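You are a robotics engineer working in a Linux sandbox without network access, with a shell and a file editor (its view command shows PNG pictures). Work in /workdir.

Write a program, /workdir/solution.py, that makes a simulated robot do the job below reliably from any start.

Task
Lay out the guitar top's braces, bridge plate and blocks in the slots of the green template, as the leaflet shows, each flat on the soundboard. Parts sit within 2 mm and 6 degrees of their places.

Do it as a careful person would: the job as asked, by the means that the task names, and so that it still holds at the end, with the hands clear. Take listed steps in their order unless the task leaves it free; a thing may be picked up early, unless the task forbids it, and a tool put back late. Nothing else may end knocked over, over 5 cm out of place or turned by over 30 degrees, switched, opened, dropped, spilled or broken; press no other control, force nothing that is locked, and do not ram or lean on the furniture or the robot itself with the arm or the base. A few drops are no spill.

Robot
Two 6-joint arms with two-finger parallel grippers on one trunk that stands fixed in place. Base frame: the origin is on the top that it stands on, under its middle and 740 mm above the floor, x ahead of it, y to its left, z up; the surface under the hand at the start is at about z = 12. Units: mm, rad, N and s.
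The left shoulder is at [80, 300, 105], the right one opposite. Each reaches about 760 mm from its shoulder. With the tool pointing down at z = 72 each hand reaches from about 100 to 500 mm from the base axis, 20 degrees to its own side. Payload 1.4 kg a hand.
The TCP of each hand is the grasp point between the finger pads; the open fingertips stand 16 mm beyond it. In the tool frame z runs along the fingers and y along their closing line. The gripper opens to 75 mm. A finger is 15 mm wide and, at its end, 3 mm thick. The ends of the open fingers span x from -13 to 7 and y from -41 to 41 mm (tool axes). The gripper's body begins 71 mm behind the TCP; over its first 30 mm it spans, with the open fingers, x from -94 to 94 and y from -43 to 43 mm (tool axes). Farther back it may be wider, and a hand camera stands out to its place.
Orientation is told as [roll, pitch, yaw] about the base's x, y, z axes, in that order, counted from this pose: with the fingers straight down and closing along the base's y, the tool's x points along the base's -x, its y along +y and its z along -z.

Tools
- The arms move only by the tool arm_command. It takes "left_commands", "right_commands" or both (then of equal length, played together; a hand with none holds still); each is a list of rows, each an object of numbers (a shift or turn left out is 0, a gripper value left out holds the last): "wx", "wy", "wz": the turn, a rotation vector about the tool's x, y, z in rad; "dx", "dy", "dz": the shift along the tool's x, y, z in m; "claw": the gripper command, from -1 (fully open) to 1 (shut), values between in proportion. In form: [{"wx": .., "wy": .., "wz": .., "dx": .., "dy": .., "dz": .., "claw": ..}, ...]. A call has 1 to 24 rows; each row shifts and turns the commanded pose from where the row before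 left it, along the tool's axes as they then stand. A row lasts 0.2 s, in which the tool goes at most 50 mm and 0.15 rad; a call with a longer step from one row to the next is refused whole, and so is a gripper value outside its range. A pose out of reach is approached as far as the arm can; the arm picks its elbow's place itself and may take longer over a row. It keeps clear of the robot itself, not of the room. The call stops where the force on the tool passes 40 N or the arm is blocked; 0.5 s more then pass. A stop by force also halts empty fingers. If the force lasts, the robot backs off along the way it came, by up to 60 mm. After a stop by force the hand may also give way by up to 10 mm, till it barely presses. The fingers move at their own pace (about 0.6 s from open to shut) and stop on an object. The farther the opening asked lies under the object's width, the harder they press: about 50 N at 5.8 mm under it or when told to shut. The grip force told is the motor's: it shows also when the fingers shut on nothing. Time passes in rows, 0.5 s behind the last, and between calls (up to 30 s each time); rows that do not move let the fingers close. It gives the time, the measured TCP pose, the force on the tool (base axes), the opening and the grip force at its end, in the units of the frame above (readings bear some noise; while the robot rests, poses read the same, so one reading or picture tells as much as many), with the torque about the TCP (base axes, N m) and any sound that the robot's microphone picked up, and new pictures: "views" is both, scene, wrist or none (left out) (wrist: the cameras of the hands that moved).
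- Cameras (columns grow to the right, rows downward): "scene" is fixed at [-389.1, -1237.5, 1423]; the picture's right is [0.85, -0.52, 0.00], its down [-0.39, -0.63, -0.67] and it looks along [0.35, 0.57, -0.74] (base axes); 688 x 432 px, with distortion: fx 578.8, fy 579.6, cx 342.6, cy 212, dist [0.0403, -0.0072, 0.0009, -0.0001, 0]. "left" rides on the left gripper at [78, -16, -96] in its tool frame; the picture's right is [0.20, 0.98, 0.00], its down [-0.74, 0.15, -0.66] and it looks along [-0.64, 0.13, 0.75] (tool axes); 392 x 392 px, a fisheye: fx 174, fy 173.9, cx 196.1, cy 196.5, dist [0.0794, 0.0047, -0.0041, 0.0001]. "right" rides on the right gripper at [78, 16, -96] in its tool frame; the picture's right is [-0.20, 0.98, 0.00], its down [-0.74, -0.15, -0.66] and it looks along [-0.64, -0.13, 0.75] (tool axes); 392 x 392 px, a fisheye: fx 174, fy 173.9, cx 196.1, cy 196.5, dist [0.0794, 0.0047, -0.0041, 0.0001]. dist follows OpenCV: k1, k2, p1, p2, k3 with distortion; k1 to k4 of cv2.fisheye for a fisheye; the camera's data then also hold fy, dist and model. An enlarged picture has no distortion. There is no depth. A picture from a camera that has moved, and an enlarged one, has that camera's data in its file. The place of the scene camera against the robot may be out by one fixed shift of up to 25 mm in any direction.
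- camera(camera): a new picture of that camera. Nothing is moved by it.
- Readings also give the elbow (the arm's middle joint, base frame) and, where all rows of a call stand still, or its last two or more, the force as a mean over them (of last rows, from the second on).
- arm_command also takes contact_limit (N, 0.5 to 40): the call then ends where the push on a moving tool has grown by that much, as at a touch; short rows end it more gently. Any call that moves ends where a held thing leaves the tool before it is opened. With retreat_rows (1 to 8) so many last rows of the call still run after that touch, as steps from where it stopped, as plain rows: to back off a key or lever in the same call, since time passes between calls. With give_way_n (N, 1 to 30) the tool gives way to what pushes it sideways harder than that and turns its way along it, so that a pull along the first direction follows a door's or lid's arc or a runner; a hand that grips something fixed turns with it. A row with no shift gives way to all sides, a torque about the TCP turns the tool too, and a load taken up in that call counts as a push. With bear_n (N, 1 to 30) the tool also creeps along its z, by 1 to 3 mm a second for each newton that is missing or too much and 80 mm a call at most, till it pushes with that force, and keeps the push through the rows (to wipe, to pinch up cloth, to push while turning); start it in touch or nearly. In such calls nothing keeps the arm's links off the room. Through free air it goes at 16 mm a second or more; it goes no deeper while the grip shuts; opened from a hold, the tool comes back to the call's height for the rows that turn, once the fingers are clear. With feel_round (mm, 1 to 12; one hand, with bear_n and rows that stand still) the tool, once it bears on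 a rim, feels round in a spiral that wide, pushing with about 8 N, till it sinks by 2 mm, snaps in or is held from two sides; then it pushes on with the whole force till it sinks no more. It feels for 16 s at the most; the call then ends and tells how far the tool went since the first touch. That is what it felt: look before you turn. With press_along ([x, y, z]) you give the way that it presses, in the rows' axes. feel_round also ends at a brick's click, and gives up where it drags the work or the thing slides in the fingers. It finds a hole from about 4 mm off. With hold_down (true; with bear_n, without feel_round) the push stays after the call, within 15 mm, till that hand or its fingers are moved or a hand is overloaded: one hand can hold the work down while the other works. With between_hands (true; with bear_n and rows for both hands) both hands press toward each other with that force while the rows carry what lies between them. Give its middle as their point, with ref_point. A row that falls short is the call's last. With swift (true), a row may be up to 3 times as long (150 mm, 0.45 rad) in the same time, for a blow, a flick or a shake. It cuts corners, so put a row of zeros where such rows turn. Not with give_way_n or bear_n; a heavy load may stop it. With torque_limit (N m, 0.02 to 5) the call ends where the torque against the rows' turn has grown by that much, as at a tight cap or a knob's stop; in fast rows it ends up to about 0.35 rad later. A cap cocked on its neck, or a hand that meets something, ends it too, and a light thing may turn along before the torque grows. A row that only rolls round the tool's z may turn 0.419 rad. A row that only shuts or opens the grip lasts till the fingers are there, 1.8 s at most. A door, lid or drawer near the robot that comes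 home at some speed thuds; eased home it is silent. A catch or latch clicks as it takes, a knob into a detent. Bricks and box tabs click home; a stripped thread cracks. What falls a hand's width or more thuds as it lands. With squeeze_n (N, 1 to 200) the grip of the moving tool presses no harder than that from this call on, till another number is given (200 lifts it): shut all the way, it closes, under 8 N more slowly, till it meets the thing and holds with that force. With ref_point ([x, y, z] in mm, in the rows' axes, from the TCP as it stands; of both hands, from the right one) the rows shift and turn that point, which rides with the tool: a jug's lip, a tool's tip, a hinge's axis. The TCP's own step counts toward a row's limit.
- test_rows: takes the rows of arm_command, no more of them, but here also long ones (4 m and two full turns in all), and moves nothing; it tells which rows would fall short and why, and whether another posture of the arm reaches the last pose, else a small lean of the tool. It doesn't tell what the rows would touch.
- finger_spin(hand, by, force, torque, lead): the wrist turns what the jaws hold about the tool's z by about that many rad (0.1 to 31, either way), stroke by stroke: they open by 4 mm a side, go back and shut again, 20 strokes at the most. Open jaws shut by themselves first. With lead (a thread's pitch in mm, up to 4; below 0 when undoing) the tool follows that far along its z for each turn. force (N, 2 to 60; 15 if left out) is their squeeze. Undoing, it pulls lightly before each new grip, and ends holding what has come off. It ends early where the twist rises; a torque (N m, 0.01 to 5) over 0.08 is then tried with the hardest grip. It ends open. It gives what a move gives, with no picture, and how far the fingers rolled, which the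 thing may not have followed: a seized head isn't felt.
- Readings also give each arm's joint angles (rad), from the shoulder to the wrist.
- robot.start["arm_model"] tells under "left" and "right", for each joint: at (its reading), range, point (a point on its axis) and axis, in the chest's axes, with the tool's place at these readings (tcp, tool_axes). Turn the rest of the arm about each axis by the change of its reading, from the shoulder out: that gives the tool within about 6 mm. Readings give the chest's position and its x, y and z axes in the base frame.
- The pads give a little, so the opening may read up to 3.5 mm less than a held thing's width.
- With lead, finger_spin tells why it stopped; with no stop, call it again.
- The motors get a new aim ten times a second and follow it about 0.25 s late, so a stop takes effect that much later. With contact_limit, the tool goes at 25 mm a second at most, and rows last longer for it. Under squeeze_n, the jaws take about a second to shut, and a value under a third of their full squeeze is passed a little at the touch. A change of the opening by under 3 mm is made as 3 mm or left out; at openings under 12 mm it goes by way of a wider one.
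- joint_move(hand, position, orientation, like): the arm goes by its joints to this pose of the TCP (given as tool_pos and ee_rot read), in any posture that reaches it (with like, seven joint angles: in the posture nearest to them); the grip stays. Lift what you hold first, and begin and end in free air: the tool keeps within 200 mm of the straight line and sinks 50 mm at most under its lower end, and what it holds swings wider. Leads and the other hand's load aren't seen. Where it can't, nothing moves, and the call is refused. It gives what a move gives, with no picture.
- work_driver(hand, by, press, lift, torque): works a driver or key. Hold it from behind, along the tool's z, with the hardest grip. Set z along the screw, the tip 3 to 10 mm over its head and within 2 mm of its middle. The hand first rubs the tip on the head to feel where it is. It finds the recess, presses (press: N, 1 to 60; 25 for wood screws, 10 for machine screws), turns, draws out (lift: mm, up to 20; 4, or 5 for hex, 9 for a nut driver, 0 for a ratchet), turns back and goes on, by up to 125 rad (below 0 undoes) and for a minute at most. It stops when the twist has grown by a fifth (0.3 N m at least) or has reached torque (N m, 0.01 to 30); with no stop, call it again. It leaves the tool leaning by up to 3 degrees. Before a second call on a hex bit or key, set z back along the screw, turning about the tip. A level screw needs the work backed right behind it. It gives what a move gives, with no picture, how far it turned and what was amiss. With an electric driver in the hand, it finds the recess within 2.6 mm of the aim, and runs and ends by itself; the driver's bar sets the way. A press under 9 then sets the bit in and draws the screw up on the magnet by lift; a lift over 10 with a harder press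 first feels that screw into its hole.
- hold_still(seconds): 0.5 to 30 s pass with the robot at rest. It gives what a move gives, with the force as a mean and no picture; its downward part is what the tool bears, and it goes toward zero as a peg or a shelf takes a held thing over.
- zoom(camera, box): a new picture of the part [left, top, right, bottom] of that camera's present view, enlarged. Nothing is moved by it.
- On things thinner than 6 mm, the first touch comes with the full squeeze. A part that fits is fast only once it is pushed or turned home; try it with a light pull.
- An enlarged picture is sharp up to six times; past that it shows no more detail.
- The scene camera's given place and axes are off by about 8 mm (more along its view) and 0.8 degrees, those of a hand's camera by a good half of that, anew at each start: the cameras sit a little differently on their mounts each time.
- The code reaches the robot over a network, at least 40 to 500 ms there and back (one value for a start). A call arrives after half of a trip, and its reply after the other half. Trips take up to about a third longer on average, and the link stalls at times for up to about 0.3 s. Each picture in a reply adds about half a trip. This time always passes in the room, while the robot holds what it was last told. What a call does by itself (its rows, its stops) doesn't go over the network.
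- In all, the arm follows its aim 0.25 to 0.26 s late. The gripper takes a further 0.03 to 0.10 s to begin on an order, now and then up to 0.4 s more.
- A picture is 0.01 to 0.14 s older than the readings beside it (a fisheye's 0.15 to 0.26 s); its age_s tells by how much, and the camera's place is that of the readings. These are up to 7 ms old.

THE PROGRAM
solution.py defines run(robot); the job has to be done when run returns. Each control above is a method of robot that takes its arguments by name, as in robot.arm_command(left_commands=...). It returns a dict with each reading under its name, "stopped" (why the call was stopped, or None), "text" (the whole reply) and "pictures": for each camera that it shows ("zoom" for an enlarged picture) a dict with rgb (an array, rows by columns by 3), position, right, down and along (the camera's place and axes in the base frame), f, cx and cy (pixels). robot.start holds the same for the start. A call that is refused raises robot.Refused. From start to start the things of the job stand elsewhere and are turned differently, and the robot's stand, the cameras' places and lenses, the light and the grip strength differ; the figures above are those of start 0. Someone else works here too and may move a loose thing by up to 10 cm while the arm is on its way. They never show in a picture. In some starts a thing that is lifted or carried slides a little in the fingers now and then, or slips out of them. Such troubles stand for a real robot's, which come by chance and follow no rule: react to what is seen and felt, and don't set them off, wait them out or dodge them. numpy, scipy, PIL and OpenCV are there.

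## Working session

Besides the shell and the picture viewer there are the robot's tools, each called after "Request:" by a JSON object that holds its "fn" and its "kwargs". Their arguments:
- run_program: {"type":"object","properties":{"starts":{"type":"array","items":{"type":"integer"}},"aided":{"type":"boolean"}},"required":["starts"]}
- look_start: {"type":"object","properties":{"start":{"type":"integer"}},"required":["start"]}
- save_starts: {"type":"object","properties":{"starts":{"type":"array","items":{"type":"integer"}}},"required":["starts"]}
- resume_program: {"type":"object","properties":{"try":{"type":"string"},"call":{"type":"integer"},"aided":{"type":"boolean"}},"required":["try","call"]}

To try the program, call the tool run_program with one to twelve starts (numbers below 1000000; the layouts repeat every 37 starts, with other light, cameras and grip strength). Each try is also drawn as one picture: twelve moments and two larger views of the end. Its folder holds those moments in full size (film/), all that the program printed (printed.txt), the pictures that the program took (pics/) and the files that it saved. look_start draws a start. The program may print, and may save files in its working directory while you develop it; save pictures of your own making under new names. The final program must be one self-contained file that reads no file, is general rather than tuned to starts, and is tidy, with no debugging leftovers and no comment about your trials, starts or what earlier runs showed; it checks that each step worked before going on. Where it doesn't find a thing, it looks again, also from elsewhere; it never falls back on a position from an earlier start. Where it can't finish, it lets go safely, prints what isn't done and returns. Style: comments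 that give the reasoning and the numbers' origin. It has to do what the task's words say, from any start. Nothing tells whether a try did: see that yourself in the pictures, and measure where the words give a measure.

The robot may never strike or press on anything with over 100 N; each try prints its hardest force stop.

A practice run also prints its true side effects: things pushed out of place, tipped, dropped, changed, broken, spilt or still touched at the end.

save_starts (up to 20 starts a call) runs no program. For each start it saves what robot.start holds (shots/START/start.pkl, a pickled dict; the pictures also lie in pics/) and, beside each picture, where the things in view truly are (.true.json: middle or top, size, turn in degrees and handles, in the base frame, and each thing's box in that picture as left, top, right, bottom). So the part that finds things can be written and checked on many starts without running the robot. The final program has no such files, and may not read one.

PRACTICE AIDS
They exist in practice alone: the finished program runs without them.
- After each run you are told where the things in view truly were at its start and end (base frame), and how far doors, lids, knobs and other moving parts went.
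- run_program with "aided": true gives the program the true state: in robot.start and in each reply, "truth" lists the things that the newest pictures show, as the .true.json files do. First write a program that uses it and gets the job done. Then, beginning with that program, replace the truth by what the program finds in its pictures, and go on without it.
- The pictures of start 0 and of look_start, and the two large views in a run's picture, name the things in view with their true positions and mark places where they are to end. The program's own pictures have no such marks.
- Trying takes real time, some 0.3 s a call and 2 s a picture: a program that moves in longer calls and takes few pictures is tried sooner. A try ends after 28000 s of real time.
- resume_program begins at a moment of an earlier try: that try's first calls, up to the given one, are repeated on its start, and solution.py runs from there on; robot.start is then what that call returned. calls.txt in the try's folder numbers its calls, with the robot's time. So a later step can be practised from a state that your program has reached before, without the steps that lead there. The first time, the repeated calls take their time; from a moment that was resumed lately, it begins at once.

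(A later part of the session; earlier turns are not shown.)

```bash
cd /workdir; cat src/30_vision.py; cat dev/e10.py; cat build.py; ls dev
```

```text
# ----------------------------------------------------------------------------------------------
# Pictures, and fitting a model's edges to them
# ----------------------------------------------------------------------------------------------

FINGERTIP_Z = 16.0  # the fingertips' place along the tool's z
FINGERTIP_X = (-5.0, 7.0)  # the span of their flat end
# A finger's cross-sections, from pictures of it: tool z, tool x of its back edge, its thickness.
FINGER_SECTIONS = np.array([(FINGERTIP_Z, FINGERTIP_X[0], 3), (-14, -37, 8), (-40, -85, 20), (-56, -94, 26)])


def hull_planes(points):
    return np.unique(ConvexHull(points).equations.round(6), axis=0)


def moved_planes(planes, pose):
    return planes @ inverse(pose)


FINGER_PIECES = [hull_planes([(x, y, z) for z, back, thick in pair for x in (back, FINGERTIP_X[1]) for y in (0, thick)])
                 for pair in zip(FINGER_SECTIONS, FINGER_SECTIONS[1:])]
GRIPPER_BODY = hull_planes(list(itertools.product((-94, 7), (-50, 50), (-56, -260))))


def gripper_solids(tool, opening):
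    """The gripper as convex pieces, each given by its planes in the base frame."""
    solids = [moved_planes(GRIPPER_BODY, tool)]
    for side in (-1, 1):
        finger = tool @ np.diag([1, side, 1, 1]) @ shift(y=opening / 2)
        solids += [moved_planes(piece, finger) for piece in FINGER_PIECES]
    return solids


def hidden(eye, points, solids, margin):
    """Which points lie behind or in one of the convex solids, these being grown by the margin."""
    result = np.zeros(points.shape[:-1], bool)
    for planes in solids:
        at_eye = planes[:, :3] @ eye + planes[:, 3] - margin
        fall = at_eye - (points @ planes[:, :3].T + planes[:, 3] - margin)
        crossing = at_eye / np.where(fall == 0, 1e-9, fall)
        result |= np.where(fall >= 0, crossing, 0).max(-1) < np.minimum(np.where(fall < 0, crossing, 1).min(-1), 1)
    return result


def sample(image, pixels, outside=0.0):
    flat = np.ascontiguousarray(pixels.reshape(len(pixels), -1, 2), np.float32)
    values = cv2.remap(image, flat, None, cv2.INTER_LINEAR, borderValue=(outside,) * 4)
    return values.reshape(pixels.shape[:-1] + image.shape[2:])


def greenness(rgb):
    """About 0.2 on the template, 0 on grey and pale things, -0.1 on the bench."""
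    return (rgb[..., 1] - rgb[..., 0]) / (rgb[..., 1] + rgb[..., 0] + 20)


class View:
    """A picture with its lens, and with the state of the arm if a hand's camera took it."""

    def __init__(self, picture, arm=None):
        self.rgb = picture["rgb"].astype(np.float32)
        self.size = np.array(self.rgb.shape[1::-1])
        self.focal = np.array([picture["f"], picture.get("fy", picture["f"])])
        self.centre = np.array([picture["cx"], picture["cy"]])
        self.lens, self.dist = picture.get("model"), picture.get("dist")
        self.pose = frame(np.transpose([picture[axis] for axis in ("right", "down", "along")]), picture["position"])
        self.gripper = []
        self.number = picture.get("number")  #DEV
        if arm is not None:
            self.side, self.q, self.opening = arm.side, arm.q, arm.opening
            self.anchor(arm)

    def anchor(self, arm):
        """Set the camera's pose by the arm's present calibration."""
        self.tool = arm.frames(self.q)[-1]
        self.pose = self.tool @ arm.mount
        self.gripper = gripper_solids(self.tool, self.opening)

    def move(self, motion):
        self.pose, self.gripper = motion @ self.pose, [moved_planes(solid, motion) for solid in self.gripper]

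    @property
    def eye(self):
        return self.pose[:3, 3]

    def project(self, points):
        local = (points - self.eye) @ self.pose[:3, :3]
        if self.lens == "fisheye":
            radius = norm(local[..., :2]) + 1e-9
            angle = np.arctan2(radius, local[..., 2])
            bent = angle * np.polyval([*self.dist[::-1], 1], np.minimum(angle ** 2, 2))
            plane = local[..., :2] * (bent / radius)[..., None]
        else:
            plane = local[..., :2] / np.maximum(local[..., 2:], 1e-3)
            if self.lens is not None:  # the tangential terms come to under half a pixel
                square = np.minimum(dot(plane, plane), 2)[..., None]
                plane = plane * (1 + square * (self.dist[0] + square * self.dist[1]))
        return plane * self.focal + self.centre

    def rays(self, pixels):
        plane = (pixels - self.centre) / self.focal
        radius = norm(plane)[..., None] + 1e-9
        angles = np.linspace(0, 1.35, 400)
        probes = place(self.pose, np.c_[np.sin(angles), 0 * angles, np.cos(angles)])
        angle = np.interp(radius, (self.project(probes)[:, 0] - self.centre[0]) / self.focal[0], angles)
        return np.concatenate([plane / radius * np.sin(angle), np.cos(angle)], -1) @ self.pose[:3, :3].T

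    def on_level(self, pixels, z):
        """Where the pixels' rays meet a level plane."""
        rays = self.rays(pixels)
        return self.eye + rays * ((z - self.eye[2]) / np.minimum(rays[..., 2:], -0.02))

    def framed(self, pixels, border=3):
        inside = ((pixels > border) & (pixels < self.size - 1 - border)).all(-1)
        if self.lens == "fisheye":  # its image circle is 1.2 focal lengths in radius
            inside &= norm(pixels - self.centre) < 1.2 * self.focal[0] - border
        return inside

    def shows(self, points, solids=(), margin=1.5):
        return self.framed(self.project(points)) & ~hidden(self.eye, points, [*self.gripper, *solids], margin)

    def clear_pixels(self, margin):
        """A mask of the pixels that show neither the gripper nor the rim of the lens."""
        coarse = np.stack(np.meshgrid(*(np.arange(1.5, n, 4) for n in self.size)), -1)
        clear = self.framed(coarse, 0) & ~hidden(self.eye, self.eye + 400 * self.rays(coarse), self.gripper, margin)
        return cv2.resize(clear.astype(np.float32), self.size) > 0.8


class Fit:
    """A fitted pose, the share of visible edge points that agree with it, and its information."""

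    def __init__(self, pose, share=0.0, count=0, information=None, error=np.inf):
        self.pose, self.share, self.count, self.information, self.error = pose, share, count, information, error


def slope_of(profiles):
    return gaussian_filter1d(profiles, 1.6, axis=1, order=1, mode="nearest")


def find_edges(target, view, pose, reach):
    """Search across each of the target's visible edge points, up to `reach` mm, for its edge.

    Gives the points, the edges' normals and places in the picture (nan if not found), and the
    pixels per mm.
    """
    points, ways, outward, kinds = target.edges(view, pose)
    there = place(pose, points)
    pixels = view.project(there)
    normals = unit((view.project(place(pose, points + 0.3 * ways)) - pixels)[:, ::-1] * [1, -1])
    normals *= np.sign(dot(view.project(place(pose, points + 0.3 * outward)) - pixels, normals))[:, None]
    scale = norm(edge_gradient(view, pose, points, normals))
    if len(points) == 0:
        return points, normals, pixels, scale
    limit = np.clip(reach * scale, 1.5, 40)[:, None]
    steps = np.arange(-np.ceil(limit.max()) - 3, np.ceil(limit.max()) + 3.1, 0.5)
    lines = pixels[:, None] + normals[:, None] * steps[:, None]
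    profiles = np.mean([sample(view.rgb, lines + normals[:, None, ::-1] * [aside, -aside]) for aside in (-1.3, 0, 1.3)], 0)
    smooth = gaussian_filter1d(profiles, 1.2, axis=1, mode="nearest")
    slope, plausible = target.judge(view, profiles, np.roll(smooth, 4, 1), np.roll(smooth, -4, 1), kinds)
    peaks = (slope >= np.roll(slope, 1, 1)) & (slope > np.roll(slope, -1, 1)) & (abs(steps) <= limit)
    merit = peaks * plausible * np.sqrt(abs(slope)) / (1 + 2 * (steps / limit) ** 2)
    best, rows = np.clip(merit.argmax(1), 1, len(steps) - 2), np.arange(len(points))
    before, at, after = slope[rows, best - 1], slope[rows, best], slope[rows, best + 1]
    offset = steps[best] + 0.25 * (before - after) / np.minimum(before - 2 * at + after, -1e-6)
    offset[merit.max(1) == 0] = np.nan
    return points, normals, pixels + normals * offset[:, None], scale


def edge_gradient(view, pose, points, normals):
    """Pixels along the normals for each mm that the points move along their own frame's axes."""
    pixels = view.project(place(pose, points + 0.05 * np.vstack([np.zeros(3), np.eye(3)])[:, None]))
    return dot(pixels[1:] - pixels[0], normals).T / 0.05


FREE = (100, 100, 100, 1, 1, 1)


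def fit_edges(target, views, pose, reaches, spread=FREE, expected=None):
    """Move a pose till the target's edges lie on those in the views.

    `reaches` are the search widths of the rounds; `spread` is how far (mm and rad, in its own
    axes) the pose may well lie from the expected one. Blur makes bright things look larger, so
    each view has a common offset of its edges as a further unknown.
    """
    expected = pose if expected is None else expected
    stiffness = np.r_[1 / np.square(spread), np.full(len(views), 1 / 0.3 ** 2)]
    swell = np.zeros(len(views))
    for reach in reaches:
        found = [find_edges(target, view, pose, reach) for view in views]
        scale = np.concatenate([entry[3] for entry in found])
        if len(scale) < 8:
            return Fit(pose)
        # An edge is good to 0.15 px and 0.1 mm. Neighbouring points err alike, so ten count as one.
        noise = np.hypot(0.15, 0.1 * scale)
        tolerance = np.maximum(3 * noise, reach * scale / 3)
        for _ in range(3):
            rows, errors = [], []
            for k, (view, (points, normals, pixels, _)) in enumerate(zip(views, found)):
                gradient = edge_gradient(view, pose, points, normals)
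                rows.append(np.c_[gradient, np.cross(points, gradient), np.eye(len(views))[[k] * len(points)]])
                errors.append(dot(view.project(place(pose, points)) - pixels, normals) + swell[k])
            rows, errors = np.vstack(rows), np.nan_to_num(np.concatenate(errors), nan=1e4)
            weights = 1 / (1 + (errors / tolerance) ** 2) ** 2 / (10 * noise ** 2)
            normal = rows.T @ (rows * weights[:, None]) + np.diag(stiffness)
            strain = np.r_[to_twist(inverse(expected) @ pose), swell]
            step = -np.linalg.solve(normal, rows.T @ (weights * errors) + stiffness * strain)
            pose, swell = pose @ from_twist(step), swell + step[6:]
    agree = abs(errors) < 3.5 * noise
    information = inverse(inverse(normal)[:6, :6])
    return Fit(pose, agree.mean(), agree.sum(), information, np.minimum(abs(errors) / noise, 5).mean())


class Fingers:
    """The outline of both fingers as their own hand's camera sees it, in the tool's frame."""

    OUTER = [(7, 3.05, 13.5), (7, 8.1, -14), (7, 16.75, -34)]
    END = [(6.5, 0.6, 16), (6.5, 2.4, 16)]
    PAD_BEHIND = [(4, 0, 16), (-5, 0, 16), (-15, 0.2, 6)]  # the outline where the pad faces the camera
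    PAD_FRONT = [(7, -0.1, 14), (7, -0.1, 0)]

    def edges(self, view, pose):
        eye = place(inverse(pose), view.eye)
        samples = []
        for side in (-1, 1):
            pad = self.PAD_BEHIND if side * eye[1] < view.opening / 2 else self.PAD_FRONT
            for line, outward in ((self.OUTER, (0, 1, 0)), (self.END, (0.7, 0, 0.7)), (pad, (0, -1, 0))):
                line = np.array(line, float) + [0, view.opening / 2, 0]
                for a, b in zip(line, line[1:]):
                    for along in np.linspace(0.1, 0.9, 12):
                        samples.append(np.array([a + (b - a) * along, unit(b - a), outward]) * [1, side, 1])
        samples = np.array(samples)
        samples = samples[view.framed(view.project(place(pose, samples[:, 0])))]
        return samples[:, 0], samples[:, 1], samples[:, 2], None

    def judge(self, view, profiles, inner, outer, kinds):
        slope = norm(slope_of(profiles))
        grey = np.ptp(inner, axis=-1) < 0.25 * inner.max(-1) + 6
        return slope, grey & (inner.max(-1) < 130) & (outer.max(-1) > inner.max(-1) - 5) & (slope > 1.2)

    def fit(self, views):
        """The tool's pose in views taken from one place at different openings."""
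        # The camera sits up to some 12 mm off its told place: try all shifts that show in a picture.
        tool = views[0].tool
        tip = np.array(self.END[0])
        sight = unit(tip - place(inverse(tool), views[0].eye))
        axes = np.array([sight, (0, 1, 0), unit(np.cross(sight, (0, 1, 0)))])
        span = np.arange(-13, 13.1, 0.8125)
        shifts = np.array(list(itertools.product(span[::2], span, span))) @ axes
        merit = 0
        for view in views:
            points, _, outward, _ = self.edges(view, tool)
            shade = np.log(cv2.GaussianBlur(view.rgb, (0, 0), 1.2) + 10)
            inner, outer = (sample(shade, view.project(place(tool, (points + sign * outward)[1::4, None] + shifts)), np.nan)
                            for sign in (-0.9, 0.9))
            brighter = outer.max(-1) > inner.max(-1)
            merit += np.nan_to_num(brighter * np.tanh(3 * norm(outer - inner)) * (np.ptp(inner, axis=-1) < 0.3)).sum(0)
        start = tool @ shift(*shifts[merit.argmax()])
        return fit_edges(self, views, start, (2, 1.5, 1, 0.7, 0.5), (8, 8, 8, 0.01, 0.01, 0.01), tool)


class Template:
    """The edges of the green template: its outline, the sound hole and the slots still empty."""

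    def __init__(self):
        angles = np.radians(np.arange(0, 360, 15))
        hole = np.c_[SOUND_HOLE[0] + SOUND_HOLE[1] * np.cos(angles), SOUND_HOLE[1] * np.sin(angles)]
        self.rims = [slot.rim for slot in SLOTS] + [hole, OUTLINE]  # green lies to the right of each
        samples = []
        for number, rim in enumerate(self.rims):
            for a, b in zip(rim, np.roll(rim, -1, 0)):
                way, length = unit(b - a), norm(b - a)
                for along in np.linspace(2.2, length - 2.2, max(2, int(length / 4))):
                    samples.append([*(a + way * along), 0, *way, 0, -way[1], way[0], 0, number])
        samples = np.array(samples)
        samples = samples[abs(samples[:, :2]).sum(1) > 9]  # there is no edge where the slots cross
        self.points, self.ways, self.outward = samples[:, :3], samples[:, 3:6], samples[:, 6:9]
        self.rim_numbers = samples[:, 9].astype(int)
        self.solids = []  # what lies or is held over it

    def edges(self, view, pose):
        sight = place(inverse(pose), view.eye) - self.points
        facing = dot(sight, self.outward)
        # Where the green wall of a cut shows, the green ends at that wall's foot.
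        points = self.points - np.outer(facing > 0, SLOT_DEPTH * UP)
        # Leave out slots of which too narrow a strip of floor shows to find its two edges apart.
        floor = np.where(self.rim_numbers < len(SLOTS), 7.8, 20) - SLOT_DEPTH * abs(facing) / sight[:, 2]
        strip = norm(view.project(place(pose, points + self.outward)) - view.project(place(pose, points))) * floor
        use = np.flatnonzero(strip > 3)
        use = use[view.shows(place(pose, points[use]), self.solids, 2.0)]
        return points[use], self.ways[use], self.outward[use], None

    def judge(self, view, profiles, inner, outer, kinds):
        slope = slope_of(profiles[..., 0])
        return slope, (greenness(inner) > 0.06) & (greenness(outer) < greenness(inner) - 0.05) & (slope > 1.5)

    def search(self, view, middle, span, yaws):
        """Slide the template over the view as seen from above; gives the best pose for each yaw, best first."""
        cell = 3.0
        steps = np.arange(-span - 300, span + 300.1, cell)
        ground = np.stack([*np.meshgrid(middle[0] + steps, middle[1] + steps), np.full((len(steps),) * 2, TEMPLATE_HEIGHT)], -1)
        blue = np.maximum(view.rgb[..., 2] - view.rgb[..., 1], 0) / (view.rgb[..., 1] + 10)
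        green = np.clip(10 * (greenness(view.rgb) - blue / 2) - 0.3, -1, 1) * view.clear_pixels(10)
        plan = sample(green, view.project(ground))
        found = []
        for yaw in yaws:
            stamp = np.zeros((201, 201), np.float32)
            board = [(BOARD[i][0], BOARD[j][1]) for i, j in ((0, 0), (0, 1), (1, 1), (1, 0))]
            for rim, value in [(np.array(board) * 1.12, -1), (OUTLINE, 1)] + [(rim, -1) for rim in self.rims[:-1]]:
                corners = rim @ turn(2, yaw)[:2, :2].T / cell + 100
                cv2.fillPoly(stamp, [corners.round().astype(np.int32)], value)
            _, merit, _, (column, row) = cv2.minMaxLoc(cv2.matchTemplate(plan, stamp, cv2.TM_CCORR))
            found.append((merit, flat_pose(*ground[row + 100, column + 100], yaw)))
        return [pose for _, pose in sorted(found, key=lambda entry: -entry[0])]

    def find(self, views, guess, span):
        """Fit the template to views from one place, when it may lie `span` mm off the guess."""
        fit = fit_edges(self, views, guess, (5, 3, 1.5, 1))
        if fit.share < 0.7:
            yaws = yaw_of(guess) + np.radians(np.arange(-8, 8.1, 2))
            for start in self.search(views[0], guess[:2, 3], span, yaws)[:3]:
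                fit = max(fit, fit_edges(self, views, start, (12, 8, 5, 3, 1.5, 1)), key=lambda f: f.share)
        return fit
_seat_part=Handler.seat_part
def truth_near(part):
    p=min((p for p in true_parts(getattr(DEV,'last_truth',[])) if p.shape is part.shape),key=lambda p:norm(p.middle-part.middle),default=None)
    return p and (p.truth['tilt'],p.truth['foot_top_z'][0]-15,p.truth['foot_top_z'][1]-15-part.shape.height)
def trial_seat(self,arm,seat):
    part=arm.part; hover=shift(z=24 if part.shape is UPPER_CROSS else 12)
    seen=self.calibration.template_pose@seat
    self.travel(arm,arm.solve(lifted(seen)@inverse(arm.grip)))
    for e in (1,-1,1,-1):
        arm.glide(hover@seen@inverse(arm.grip),pace=8); arm.settle(); seen=self.sight_seat(arm,seat)
        end=np.sign(arm.grip[0,0])*e
        self.insert(arm,seen,end,-1); seen=self.sight_seat(arm,seat); off=offsets(part.shape,seen,part.pose)
        c=np.array([(1,1,0),(-1,1,0)])*part.shape.size/2*(end,-1,1)
        log('TRIAL',part.shape.name,e,((place(inverse(seen)@part.pose,c)-c)*(end,-1,1)).round(1),truth_near(part))
    arm.glide(hover@seen@inverse(arm.grip),pace=8)
    _seat_part(self,arm,seat)
Handler.seat_part=trial_seat
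"""python build.py [experiment.py] -> solution.py ; python build.py final -> without the DEV lines"""
import glob,sys,re
text=''.join(open(f).read() for f in sorted(glob.glob('/workdir/src/*.py')))
arg=sys.argv[1] if len(sys.argv)>1 else ''
if arg=='final':
    text=''.join(l for l in text.splitlines(True) if '#DEV' not in l)
else:
    text+='\n'+open('/workdir/dev/devlog.py').read()
    if arg: text+='\n'+open(arg).read()
    text+='\nrun=dev_wrap(run)\n'
compile(text,'solution.py','exec')
open('/workdir/solution.py','w').write(text); print(len(text.splitlines()),'lines')
006_start25.pkl
006_start3.pkl
__pycache__
an2.py
an3.py
an4.py
cal25.pkl
camx.py
devlog.py
e10.py
e5.py
e6.py
e7.py
e8.py
e9.py
ed.py
exp1.py
exp2.py
exp3.py
exp4.py
ins.sh
kin.py
layouts.py
lib.py
mont.py
plot.py
s.sh
t1.py
t10.py
t11.py
t12.py
t13.py
t14.py
t15.py
t16.py
t17.py
t18.py
t19.py
t2.py
t20.py
t3.py
t4.py
t5.py
t6.py
t7.py
t8.py
t9.py
templates.pkl
tfit0.py
tm.py
tr.py
trials.py
v1.py
w.sh
```

```bash
cd /workdir; cat dev/devlog.py; cat dev/ed.py dev/s.sh dev/w.sh dev/trials.py dev/lib.py; ls -d */ ; ls -d */* | tail -5
```

```text
import pickle,time,traceback,copy,os,sys,json
np.set_printoptions(suppress=True,linewidth=200,precision=2)
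class DEV: calls=0; pics=0; truth={}; kept=[]; t0=time.time(); f=None; reply=None; clock=0; job=None
def tw(p): return to_twist(p)*[1,1,1,57.3,57.3,57.3]
def pp(p): return np.r_[p[:3,3],Rotation.from_matrix(p[:3,:3]).as_euler('xyz',degrees=True)].round(1)
def log(*a):
    if DEV.f is None: DEV.f=open('log.txt','w')
    print(f'[{DEV.calls}]',*[round(float(x),2) if isinstance(x,(float,np.floating)) else ' '.join(str(x).split()).replace('[ ','[') for x in a],file=DEV.f,flush=True)
def keep(tag,*a):
    def slim(x):
        if isinstance(x,(list,tuple)): return [slim(y) for y in x]
        if isinstance(x,View): return {'view':{k:v for k,v in x.__dict__.items() if k in('size','focal','centre','lens','dist','pose','gripper','side','q','opening','tool','number')}}
        if isinstance(x,Shape): return {'shape':x.name}
        if isinstance(x,Fit): return {'fit':x.__dict__}
        return x
    with open('kept.pkl','ab') as f: pickle.dump((tag,DEV.calls,slim(a)),f)
class Spy:
    def __init__(s,robot):
        s.r=robot; s.start=robot.start; s.Refused=robot.Refused; s.see(robot.start)
    def see(s,r):
        DEV.reply=r; DEV.clock=r.get('clock',DEV.clock)
        for n,p in (r.get('pictures') or {}).items(): p['number']=f'{DEV.calls:03d}_{n}'; DEV.pics+=1; os.makedirs('my',exist_ok=True); cv2.imwrite('my/'+p['number']+'.png',p['rgb'][...,::-1])
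        t=r.get('truth')
        if t:
            t=t if isinstance(t,list) else t.get('things',[])
            DEV.last_truth=t
    def __getattr__(s,name):
        def call(**kw):
            r=getattr(s.r,name)(**kw); DEV.calls+=1; s.see(r)
            if r.get('stopped'): log('STOPPED',r['stopped'][:200])
            if 'sound' in r.get('text','').lower() or 'heard' in r.get('text','').lower(): log('SOUND',[l for l in r['text'].splitlines() if 'sound' in l.lower() or 'heard' in l.lower()])
            return r
        return call
def dev_wrap(fn):
    def wrapped(robot):
        DEV.t0=time.time(); c0=time.process_time()
        pickle.dump(robot.start,open('start.pkl','wb'))
        try: fn(Spy(robot))
        except Exception: log(traceback.format_exc()); print(traceback.format_exc()[-900:])
        finally: log('end: pics',DEV.pics,'clock',DEV.clock,'real',time.time()-DEV.t0,'cpu',time.process_time()-c0)
    return wrapped
def true_parts(truth):
    out=[]
    for t in truth:
        for s in SHAPES:
            if s.name==t['name']:
                out.append(Part(s,flat_pose(*t['centre'][:2],max(0,t['centre'][2]-s.height/2),np.radians(t['yaw'])+(np.pi/2 if s.wood=='red' else 0)))); out[-1].truth=t
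    return out
def checkpoint(job,**extra):
    class P(pickle.Pickler):
        def persistent_id(s,o):
            if isinstance(o,Spy): return ('robot',)
            if isinstance(o,Shape): return ('shape',o.name)
            if isinstance(o,Slot): return ('slot',SLOTS.index(o))
            if isinstance(o,type) and globals().get(o.__name__) is o and o.__module__==Spy.__module__: return ('class',o.__name__)
    os.makedirs('cp',exist_ok=True)
    with open(f'cp/{DEV.calls}.pkl','wb') as f: P(f).dump((job,extra,DEV.calls,DEV.clock))
    open('cp/index.txt','a').write(f'{DEV.calls} {DEV.clock} {DEV.reply["left_tool_pos"][0]} {DEV.reply["right_tool_pos"][0]}\n'); log('CHECKPOINT')
def load_checkpoint(path,robot):
    class U(pickle.Unpickler):
        def persistent_load(s,p):
            return robot if p[0]=='robot' else [x for x in globals().values() if isinstance(x,Shape) and x.name==p[1]][0] if p[0]=='shape' else SLOTS[p[1]] if p[0]=='slot' else globals()[p[1]]
    return U(open(path,'rb')).load()
def restore(robot):
    import glob
    st=robot.start
    if st['clock']<1: return None,None
    best=[]
    for f in sorted(glob.glob('/workdir/runs/*/cp/index.txt'))[::-1]:
        for l in open(f):
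            n,c,a,b=l.split(); best.append((round(abs(float(c)-st['clock'])/10+abs(float(a)-st['left_tool_pos'][0])+abs(float(b)-st['right_tool_pos'][0]),3),len(best),f.replace('index.txt',n+'.pkl')))
    d,_,path=min(best); job,extra,DEV.calls,_=load_checkpoint(path,robot); log('restored',path,d); job.__class__=Job; return job,extra
def layout_truth():
    import glob,re
    s=int(re.search(r'start(\d+)',os.getcwd()).group(1))%37; T={}
    for f in glob.glob(f'/workdir/shots/{s}/pics/*.true.json'):
        for t in json.load(open(f))['things']:
            if 'centre' in t: T[t['name'],tuple(t['centre'])]=t
    return true_parts(list(T.values()))
def compare(parts):
    T=layout_truth()
    for p in parts:
        t=min((t for t in T if t.shape is p.shape),key=lambda t:norm(t.middle-p.middle),default=None)
        if t: log('FOUND',p.shape.name,(p.middle-t.middle).round(),round(np.degrees(wrap(yaw_of(p.pose)-yaw_of(t.pose)))),pp(p.pose)[3:5])
import glob
def sub(f,a,b):
    f=glob.glob(f'/workdir/src/{f}*')[0] if f[0].isdigit() else f
    s=open(f).read(); assert s.count(a)>=1,(f,a); open(f,'w').write(s.replace(a,b,1))
def cut(f,a,b,new=''):
    """replace from a up to (not including) b"""
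    f=glob.glob(f'/workdir/src/{f}*')[0] if f[0].isdigit() else f
    s=open(f).read(); i=s.index(a); j=s.index(b,i+1) if b else len(s); open(f,'w').write(s[:i]+new+s[j:])
# sh dev/s.sh RUN [pattern] [width]
for d in /workdir/runs/$1*; do echo $d; grep -E "^\[[0-9]+\] (${2:-=====|plan|OFF|INSPECT|laid|SETB|Trace|STOP|SOUND|end:})" $d/log.txt | sed 's/np.float64//g' | cut -c1-${3:-130}; done
# sh w.sh RUN from to [exclude]
awk -F'[][]' -v a=$2 -v b=$3 '$2>=a && $2<=b' /workdir/runs/$1/log.txt | grep -v -E "box|CHECKP${4:+|$4}" | sed 's/dq \[[^]]*\]//; s/np.float64//g' | cut -c1-${5:-120}
import sys,re,glob
pat=sys.argv[2] if len(sys.argv)>2 else ''
for f in sorted(glob.glob(f'/workdir/runs/{sys.argv[1]}*/log.txt')):
    buf=[]
    for l in open(f):
        l=l.replace('np.float64','').strip(); m=re.match(r'\[(\d+)\] (\w+) (.*)',l)
        if not m: continue
        nums=lambda s:[float(x) for x in re.findall(r'-?\d+\.?\d*',s)]
        if m[2] in('side','end','home','dip','touch'): v=nums(m[3]); buf.append(f"{m[2][0]}({v[0]:.1f} {v[1]:.1f} {v[2]:.1f}|{v[4]:.1f} {v[5]:.1f})F{v[6]:.0f},{v[7]:.0f},{v[8]:.0f}")
        elif m[2]=='TRIAL':
            v=nums(m[3]); name=re.match(r'[a-z ]+',m[3])[0]
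            if re.search(pat,name): print(m[1],''.join(w[0] for w in name.split()),int(v[0]),' '.join(buf),'=>',v[1],v[2],int(v[-2]),int(v[-1]))
            buf=[]
        elif m[2]=='OFF': buf=[]
import glob,pickle,sys,json,time
sys.path.insert(0,'/workdir/dev')
for f in sorted(glob.glob('/workdir/src/*.py')):
    exec(compile(open(f).read(),f,'exec'))
from mont import mont
np.set_printoptions(suppress=True,linewidth=170,precision=2)
def start(s): return pickle.load(open(f'/workdir/shots/{s}/start.pkl','rb'))
def bgr(v,z=1):
    im=np.clip(v.rgb[...,::-1],0,255).astype(np.uint8).copy()
    return im if z==1 else cv2.resize(im,None,fx=z,fy=z,interpolation=cv2.INTER_CUBIC)
def dots(im,px,col,z=1,r=0):
    for p in px:
        if np.isfinite(p).all() and abs(p).max()<1e4: cv2.circle(im,((p+.5)*z-.5).round().astype(int),r,col,-1)
def show_fit(target,v,pose,reach=1,z=2,im=None):
    im=bgr(v,z) if im is None else im
    P,n,px,sc=find_edges(target,v,pose,reach); u=v.project(place(pose,P)); ok=abs(dot(u-px,n))<3.5*np.hypot(.15,.1*sc)
    dots(im,u[ok],(255,0,0),z,1); dots(im,u[~ok],(0,0,255),z,1); dots(im,px[~ok],(0,255,255),z,0); return im
exec(open('/workdir/dev/devlog.py').read())
def log(*a): print(*[round(float(x),2) if isinstance(x,(float,np.floating)) else x for x in a])
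def keep(*a): pass
def kept(run,tags=None):
    d=glob.glob(f'/workdir/runs/{run}')[0]; out=[]
    def fat(x):
        if isinstance(x,list): return [fat(y) for y in x]
        if isinstance(x,dict) and 'view' in x:
            v=View.__new__(View); v.__dict__.update(x['view']); v.rgb=cv2.imread(f"{d}/my/{v.number}.png")[...,::-1].astype(np.float32); return v
        if isinstance(x,dict) and 'shape' in x: return [s for s in SHAPES+[SPACER] if s.name==x['shape']][0]
        if isinstance(x,dict) and 'fit' in x: f=Fit(None); f.__dict__.update(x['fit']); return f
        return x
    with open(d+'/kept.pkl','rb') as f:
        while True:
            try: tag,n,a=pickle.load(f)
            except EOFError: break
            if tags is None or (tags(tag,n) if callable(tags) else tag in tags): out.append((tag,n,*fat(a)))
    return out
def show_map(m):
    im=cv2.applyColorMap(np.clip(np.nan_to_num(m,posinf=400)/400*255,0,255).astype(np.uint8),cv2.COLORMAP_JET)[::-1,::-1]
    return cv2.resize(im,None,fx=3.39,fy=3.11,interpolation=cv2.INTER_NEAREST)
class FakeRobot:
    class Refused(Exception): pass
    def __init__(s,st): s.start=st
def rstart(run): return pickle.load(open(glob.glob(f'/workdir/runs/{run}')[0]+'/start.pkl','rb'))
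def truth_of(s):
    T={}
    for f in glob.glob(f'/workdir/shots/{s}/pics/*.true.json'):
        for t in json.load(open(f))['things']:
            if 'centre' in t: T[t['name'],tuple(t['centre'])]=t
    return list(T.values())
dev/
pics/
runs/
shots/
src/
start0/
view/
src/80_job.py
start0/pics
view/a.png
view/b.png
view/ortho.png
```

View /workdir/start0/pics/000_scene.png

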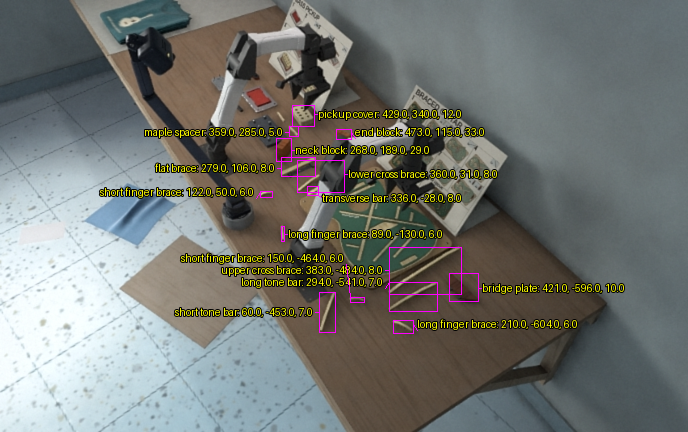

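```bash
cd /workdir; ls runs | tail -4; python dev/trials.py 024 "finger|tone" | cut -c1-190 | head -50
```

```text
022_start7
023_start0
024_start0
024_start7
1636 lfb 1 s(-2.0 2.1 2.2|3.9 7.9)F3,-6,0 e(2.1 1.4 0.8|2.1 8.1)F-6,4,-1 h(0.5 -0.3 0.5|-0.3 0.2)F-4,3,5 => 1.1 -0.2 0 1
1646 lfb -1 s(-7.8 1.9 3.2|2.9 9.9)F-4,-7,2 e(3.2 -0.5 1.2|0.1 8.3)F-2,-0,-0 h(1.2 0.2 0.4|0.5 -0.3)F4,3,7 => -0.2 -0.0 0 3
1656 lfb 1 s(-2.9 7.3 1.0|8.7 6.9)F4,-5,-1 e(3.6 5.4 0.6|5.6 7.8)F-5,4,3 h(5.2 1.2 3.0|0.9 1.7)F-3,3,9 => 5.7 3.2 3 4
1666 lfb -1 s(-5.9 1.1 1.6|2.2 7.8)F-5,-7,-1 e(2.6 -0.7 1.1|0.2 8.1)F-8,-4,-1 h(1.2 -0.4 -0.8|-0.2 -1.1)F5,3,5 => 0.9 -0.6 0 0
1831 lfb 1 s(-1.6 1.5 0.7|3.5 6.3)F4,-7,0 e(1.0 1.5 -0.5|2.2 7.2)F-6,2,3 h(-0.9 -0.1 -1.1|-0.4 -0.7)F1,-0,4 s(-5.2 0.9 0.3|2.4 6.4)F-3,-4,-0 e(1.6 -0.7 0.5|0.1 7.8)F-2,0,-2 h(-0.0 -1.2 -1.1|
1841 lfb -1 s(-2.4 1.6 1.6|2.8 7.2)F2,-5,0 e(7.1 0.6 2.3|1.4 8.4)F-6,3,-1 h(5.3 -0.3 1.9|-0.4 0.2)F-2,4,6 => 7.2 0.2 1 4
1851 lfb 1 s(-4.3 1.9 1.8|3.6 7.5)F-4,-5,-0 e(1.0 0.1 1.9|1.0 9.3)F-7,-2,1 h(0.5 -0.4 -1.1|-0.5 -1.3)F2,2,3 => 0.5 -0.4 0 0
1861 lfb -1 s(-2.6 1.4 -0.1|2.6 6.0)F5,-4,1 e(6.6 0.7 2.8|1.4 9.0)F-6,4,-0 h(5.4 0.0 2.0|0.2 0.4)F-3,4,6 => 6.9 0.5 1 4
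1932 lfb 1 s(-2.8 2.1 1.4|3.2 7.3)F1,-3,-1 e(2.4 1.1 2.1|1.8 9.1)F-6,3,-0 h(0.8 -0.2 -1.1|0.2 -1.3)F-3,4,1 s(-4.1 2.4 0.7|3.8 6.4)F-5,-4,-0 e(0.9 0.1 -0.6|0.7 6.9)F-2,1,-2 h(0.2 0.4 -1.7|0.2
1942 lfb -1 s(-2.5 2.0 0.9|3.2 6.7)F4,-5,1 e(8.0 1.5 2.5|2.4 8.5)F-6,4,-1 h(6.6 0.6 2.4|1.1 0.8)F-1,4,7 => 9.5 1.4 4 4
1952 lfb 1 s(-4.7 0.9 -0.3|2.4 5.4)F-5,-4,0 e(2.3 -0.4 1.2|0.2 8.4)F-4,-1,1 h(4.7 1.0 3.3|0.7 2.3)F3,4,9 => 4.6 1.6 3 7
1962 lfb -1 s(-4.7 1.0 1.8|2.3 7.8)F4,-3,5 e(2.2 0.7 0.3|1.3 7.1)F-7,4,0 h(1.0 -0.1 -0.9|0.2 -1.2)F-2,3,2 => 1.3 -0.2 0 1
2332 lfb 1 s(-4.3 2.0 1.0|3.5 6.8)F-3,-5,-1 e(1.4 -0.1 2.3|1.0 9.4)F-1,2,-2 h(0.5 -0.2 -0.5|-0.2 -0.5)F3,4,3 s(-3.9 1.8 1.2|3.2 7.2)F-1,-3,-0 e(0.9 -0.3 1.3|0.6 8.4)F1,3,-2 h(0.8 0.0 -0.3|-0
2342 lfb -1 s(-3.3 7.8 2.4|8.7 7.9)F3,-3,5 e(4.7 3.5 2.5|4.3 9.3)F-4,2,-0 h(6.4 1.2 2.4|1.8 0.9)F5,3,18 => 7.7 2.1 3 4
2352 lfb 1 s(-3.9 3.9 2.0|5.4 7.8)F-2,-4,2 e(5.6 3.6 2.0|4.1 8.5)F0,1,-3 h(7.6 3.6 3.1|3.4 1.2)F-0,2,12 => 7.6 3.8 4 4
2362 lfb -1 s(-3.5 3.3 1.3|4.5 7.3)F1,-3,3 e(5.1 4.2 1.4|4.7 8.3)F-3,1,1 h(3.2 2.6 1.7|3.1 0.8)F4,4,17 => 4.3 3.3 3 4
2408 sfb 1 s(-2.4 1.3 0.6|3.4 6.6)F1,-6,-2 e(0.6 1.1 1.1|2.0 8.2)F-5,1,0 h(-0.3 -0.1 -1.1|-0.1 -1.2)F-3,2,7 => -0.7 0.1 0 0
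2418 sfb -1 s(-3.3 0.7 1.0|1.6 6.9)F-1,-6,-1 e(3.0 -0.4 1.5|0.2 8.4)F-6,-1,-2 h(2.0 -0.5 -1.2|-0.6 -1.3)F3,2,5 => 1.6 -0.2 0 0
2428 sfb 1 s(-1.9 1.2 -0.7|3.1 5.0)F1,-6,-0 e(0.9 1.1 1.2|1.8 8.3)F-4,2,0 h(-0.5 0.0 -1.3|-0.1 -1.3)F-2,2,10 => -0.9 -0.1 0 0
2438 sfb -1 s(-3.6 0.7 0.5|1.5 6.2)F-1,-6,0 e(2.6 -0.4 1.1|0.3 8.1)F-5,-1,-0 h(1.6 -0.0 -1.3|0.1 -1.6)F2,1,9 => 0.8 0.2 0 0
2482 ltb 1 s(-5.1 1.2 0.3|5.2 12.9)F-4,-3,1 e(2.6 -0.5 -1.2|1.0 15.5)F-7,-1,2 h(2.4 -0.3 -0.6|-1.1 -1.9)F2,1,3 => 0.7 -0.2 0 0
2492 ltb -1 s(-1.4 1.7 0.3|6.3 12.0)F4,-2,2 e(5.6 1.1 0.7|3.2 14.6)F-4,3,-1 h(5.4 -0.1 3.8|0.9 -0.6)F2,2,15 => 6.4 1.4 4 4
2502 ltb 1 s(-4.8 1.6 1.2|7.3 13.6)F-2,-3,2 e(1.8 -0.6 -0.3|1.9 16.8)F-6,-1,4 h(1.4 -0.1 -0.6|-0.7 -1.8)F4,2,3 => 0.7 0.3 0 0
2512 ltb -1 s(-2.0 2.4 2.1|6.2 14.0)F4,-3,1 e(1.3 0.6 1.5|3.1 18.4)F-5,2,2 h(-0.4 -0.7 -1.1|-0.0 -0.9)F-3,2,1 => -0.4 -0.4 0 1
2559 stb 1 s(-2.0 1.8 2.1|6.4 14.2)F1,-3,3 e(1.4 1.5 0.4|3.2 17.2)F-6,3,2 h(0.0 -0.1 -0.9|-0.7 -0.5)F-1,1,6 => 0.5 0.2 0 0
2569 stb -1 s(-4.7 2.6 2.8|5.8 15.3)F-3,-5,0 e(8.9 1.8 1.9|3.3 14.4)F-5,-2,-1 h(8.1 3.2 3.9|3.0 -0.2)F5,1,15 => 9.4 2.5 3 4
2579 stb 1 s(-3.2 2.0 0.9|6.9 14.1)F2,-5,0 e(0.7 1.6 -0.5|3.1 16.0)F-6,3,1 h(-0.2 0.0 -1.2|-0.5 -1.1)F-3,2,6 => 0.3 0.3 0 0
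2589 stb -1 s(-4.3 2.9 2.2|5.8 14.6)F4,-1,4 e(9.1 3.5 1.4|4.9 13.8)F-2,-1,1 h(8.1 4.8 4.4|5.2 -0.0)F4,2,10 => 9.1 3.5 3 4
1475 lfb 1 s(-3.4 0.5 2.5|2.0 7.8)F-3,-5,3 e(0.8 0.1 0.1|1.2 7.4)F-2,-0,-0 h(-0.2 0.1 -0.4|0.2 -0.5)F3,4,2 => 0.3 -0.4 0 0
1485 lfb -1 s(-1.3 -1.9 3.6|-0.3 9.2)F3,-5,4 e(5.9 1.3 4.8|2.0 11.5)F-3,1,1 h(3.0 -1.1 3.5|-1.3 3.0)F-3,5,7 => 1.6 0.8 2 4
1495 lfb 1 s(-3.3 0.6 2.5|1.9 7.8)F-3,-4,2 e(2.0 -0.4 1.6|0.6 8.9)F-2,1,-0 h(0.7 -0.3 -0.4|-0.4 -0.9)F2,5,2 => 0.2 -0.4 0 0
1505 lfb -1 s(-3.9 1.5 1.5|2.8 7.9)F3,-5,0 e(5.2 3.5 3.0|4.2 9.6)F-5,4,-1 h(3.9 1.6 2.9|1.7 2.2)F-0,5,10 => 5.2 2.3 3 4
1864 lfb 1 s(-4.5 1.6 1.3|3.0 7.1)F-2,-7,0 e(2.2 0.4 2.0|1.4 8.6)F-1,4,-0 h(0.4 -0.5 -0.6|-0.4 -0.7)F2,6,1 s(-4.7 0.7 1.0|2.2 6.7)F-2,-6,-1 e(3.0 0.2 2.3|1.2 8.9)F1,6,-0 h(2.0 0.2 0.6|0.2 0.
1874 lfb -1 s(-3.2 1.4 -0.1|2.5 5.6)F-2,-4,1 e(2.0 -0.5 0.1|0.0 7.1)F-3,-1,-2 h(1.7 -0.5 -0.5|-0.5 -0.7)F1,2,6 => 1.7 -0.2 0 0
1884 lfb 1 s(-4.2 1.0 -0.1|2.6 6.1)F1,-4,-1 e(3.0 1.4 2.2|2.0 9.6)F-3,1,4 h(2.6 -0.2 1.5|-0.2 1.2)F2,1,21 => 2.3 1.1 3 4
1894 lfb -1 s(-3.5 1.6 1.2|2.9 6.6)F-2,-4,2 e(2.5 -0.1 -0.0|0.7 7.2)F-5,-2,-3 h(1.4 -0.6 -1.1|-0.3 -1.6)F2,2,9 => 1.8 -0.3 0 0
1941 sfb 1 s(-4.8 1.3 2.3|2.7 8.1)F-0,-2,4 e(3.8 0.3 2.6|0.7 9.3)F-4,1,7 h(2.4 -0.7 0.1|-1.1 -0.2)F3,2,5 => 2.6 0.4 0 4
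1951 sfb -1 s(-2.6 2.0 1.7|3.0 7.5)F3,-4,2 e(2.5 0.0 2.5|0.7 9.2)F-5,1,-1 h(1.8 -0.2 -0.4|0.1 -0.7)F-0,0,8 => 2.7 -0.1 -1 2
1961 sfb 1 s(-4.5 7.3 0.8|8.4 7.1)F-1,-0,6 e(8.1 0.7 0.7|1.4 6.8)F-4,1,3 h(9.1 1.1 2.5|0.7 1.2)F-2,1,13 => 9.3 1.5 4 4
1971 sfb -1 s(-3.6 2.9 1.3|3.9 6.9)F2,-2,5 e(3.8 2.2 1.8|2.8 8.1)F-4,1,-0 h(4.7 2.1 1.4|2.3 0.6)F3,2,18 => 5.6 3.3 4 4
2064 sfb 1 s(-4.2 0.6 0.9|2.1 6.7)F-1,-1,2 e(0.4 -0.7 1.2|-0.2 8.3)F-6,1,2 h(-0.0 -1.5 -0.7|-1.4 -0.6)F2,-0,4 => -0.8 -0.7 0 0
2114 sfb 1 s(-4.7 1.3 0.1|2.4 6.1)F-3,-4,3 e(1.5 -0.2 1.3|0.3 8.1)F-2,0,1 h(0.9 -0.6 -1.3|-0.4 -1.5)F2,1,11 s(-3.1 0.9 1.0|2.2 6.7)F2,-3,-0 e(3.9 0.9 2.5|1.6 9.2)F-5,-1,4 h(3.8 0.7 1.3|0.4 0
2124 sfb -1 s(-2.2 2.1 -0.4|3.1 5.4)F3,-3,2 e(6.9 1.9 1.5|2.4 7.5)F-3,1,-1 h(6.1 1.7 1.2|1.8 0.2)F0,2,16 => 8.3 1.9 3 4
2134 sfb 1 s(-4.2 4.8 0.9|6.0 6.8)F1,-1,3 e(8.7 2.7 1.8|3.2 7.8)F-4,0,1 h(6.3 2.2 1.2|2.0 0.4)F2,2,14 => 6.3 1.7 3 4
2144 sfb -1 s(-2.3 6.7 0.5|7.8 6.3)F-2,-3,2 e(7.2 1.5 2.0|2.1 8.0)F-4,1,-1 h(3.5 1.7 0.9|1.9 0.3)F1,2,16 => 4.7 3.1 3 4
2205 sfb 1 s(-4.1 0.7 1.3|2.4 7.1)F-2,-2,7 e(0.7 0.3 1.0|1.1 8.0)F-5,-0,-1 h(0.9 -0.5 0.4|-0.5 0.4)F-3,2,13 => 0.7 -0.6 0 0
2215 sfb -1 s(-3.2 0.8 0.7|1.7 6.6)F-1,-5,1 e(0.6 -0.3 3.1|0.2 10.0)F-4,-0,0 h(-0.5 -0.8 0.2|-0.8 0.2)F1,1,14 => 0.6 -0.5 0 0
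2225 sfb 1 s(-4.1 -0.1 1.8|1.6 7.5)F0,-1,9 e(1.0 -0.1 1.8|0.7 8.8)F-3,1,1 h(0.9 -0.7 0.0|-0.8 -0.1)F-3,1,14 => 0.2 -0.7 0 0
2235 sfb -1 s(-3.0 1.7 1.4|2.8 7.3)F-1,-4,3 e(0.5 0.1 2.5|0.6 9.3)F-5,1,0 h(0.0 -0.6 0.4|-0.3 0.4)F3,0,13 => 0.9 -0.5 0 0
2287 ltb 1 s(-2.2 1.5 1.1|6.3 14.1)F1,-6,0 e(3.3 2.1 0.9|4.5 16.0)F-4,4,4 h(1.0 -0.3 -1.4|-0.3 -2.2)F-2,3,4 => -0.0 -0.1 0 0
```

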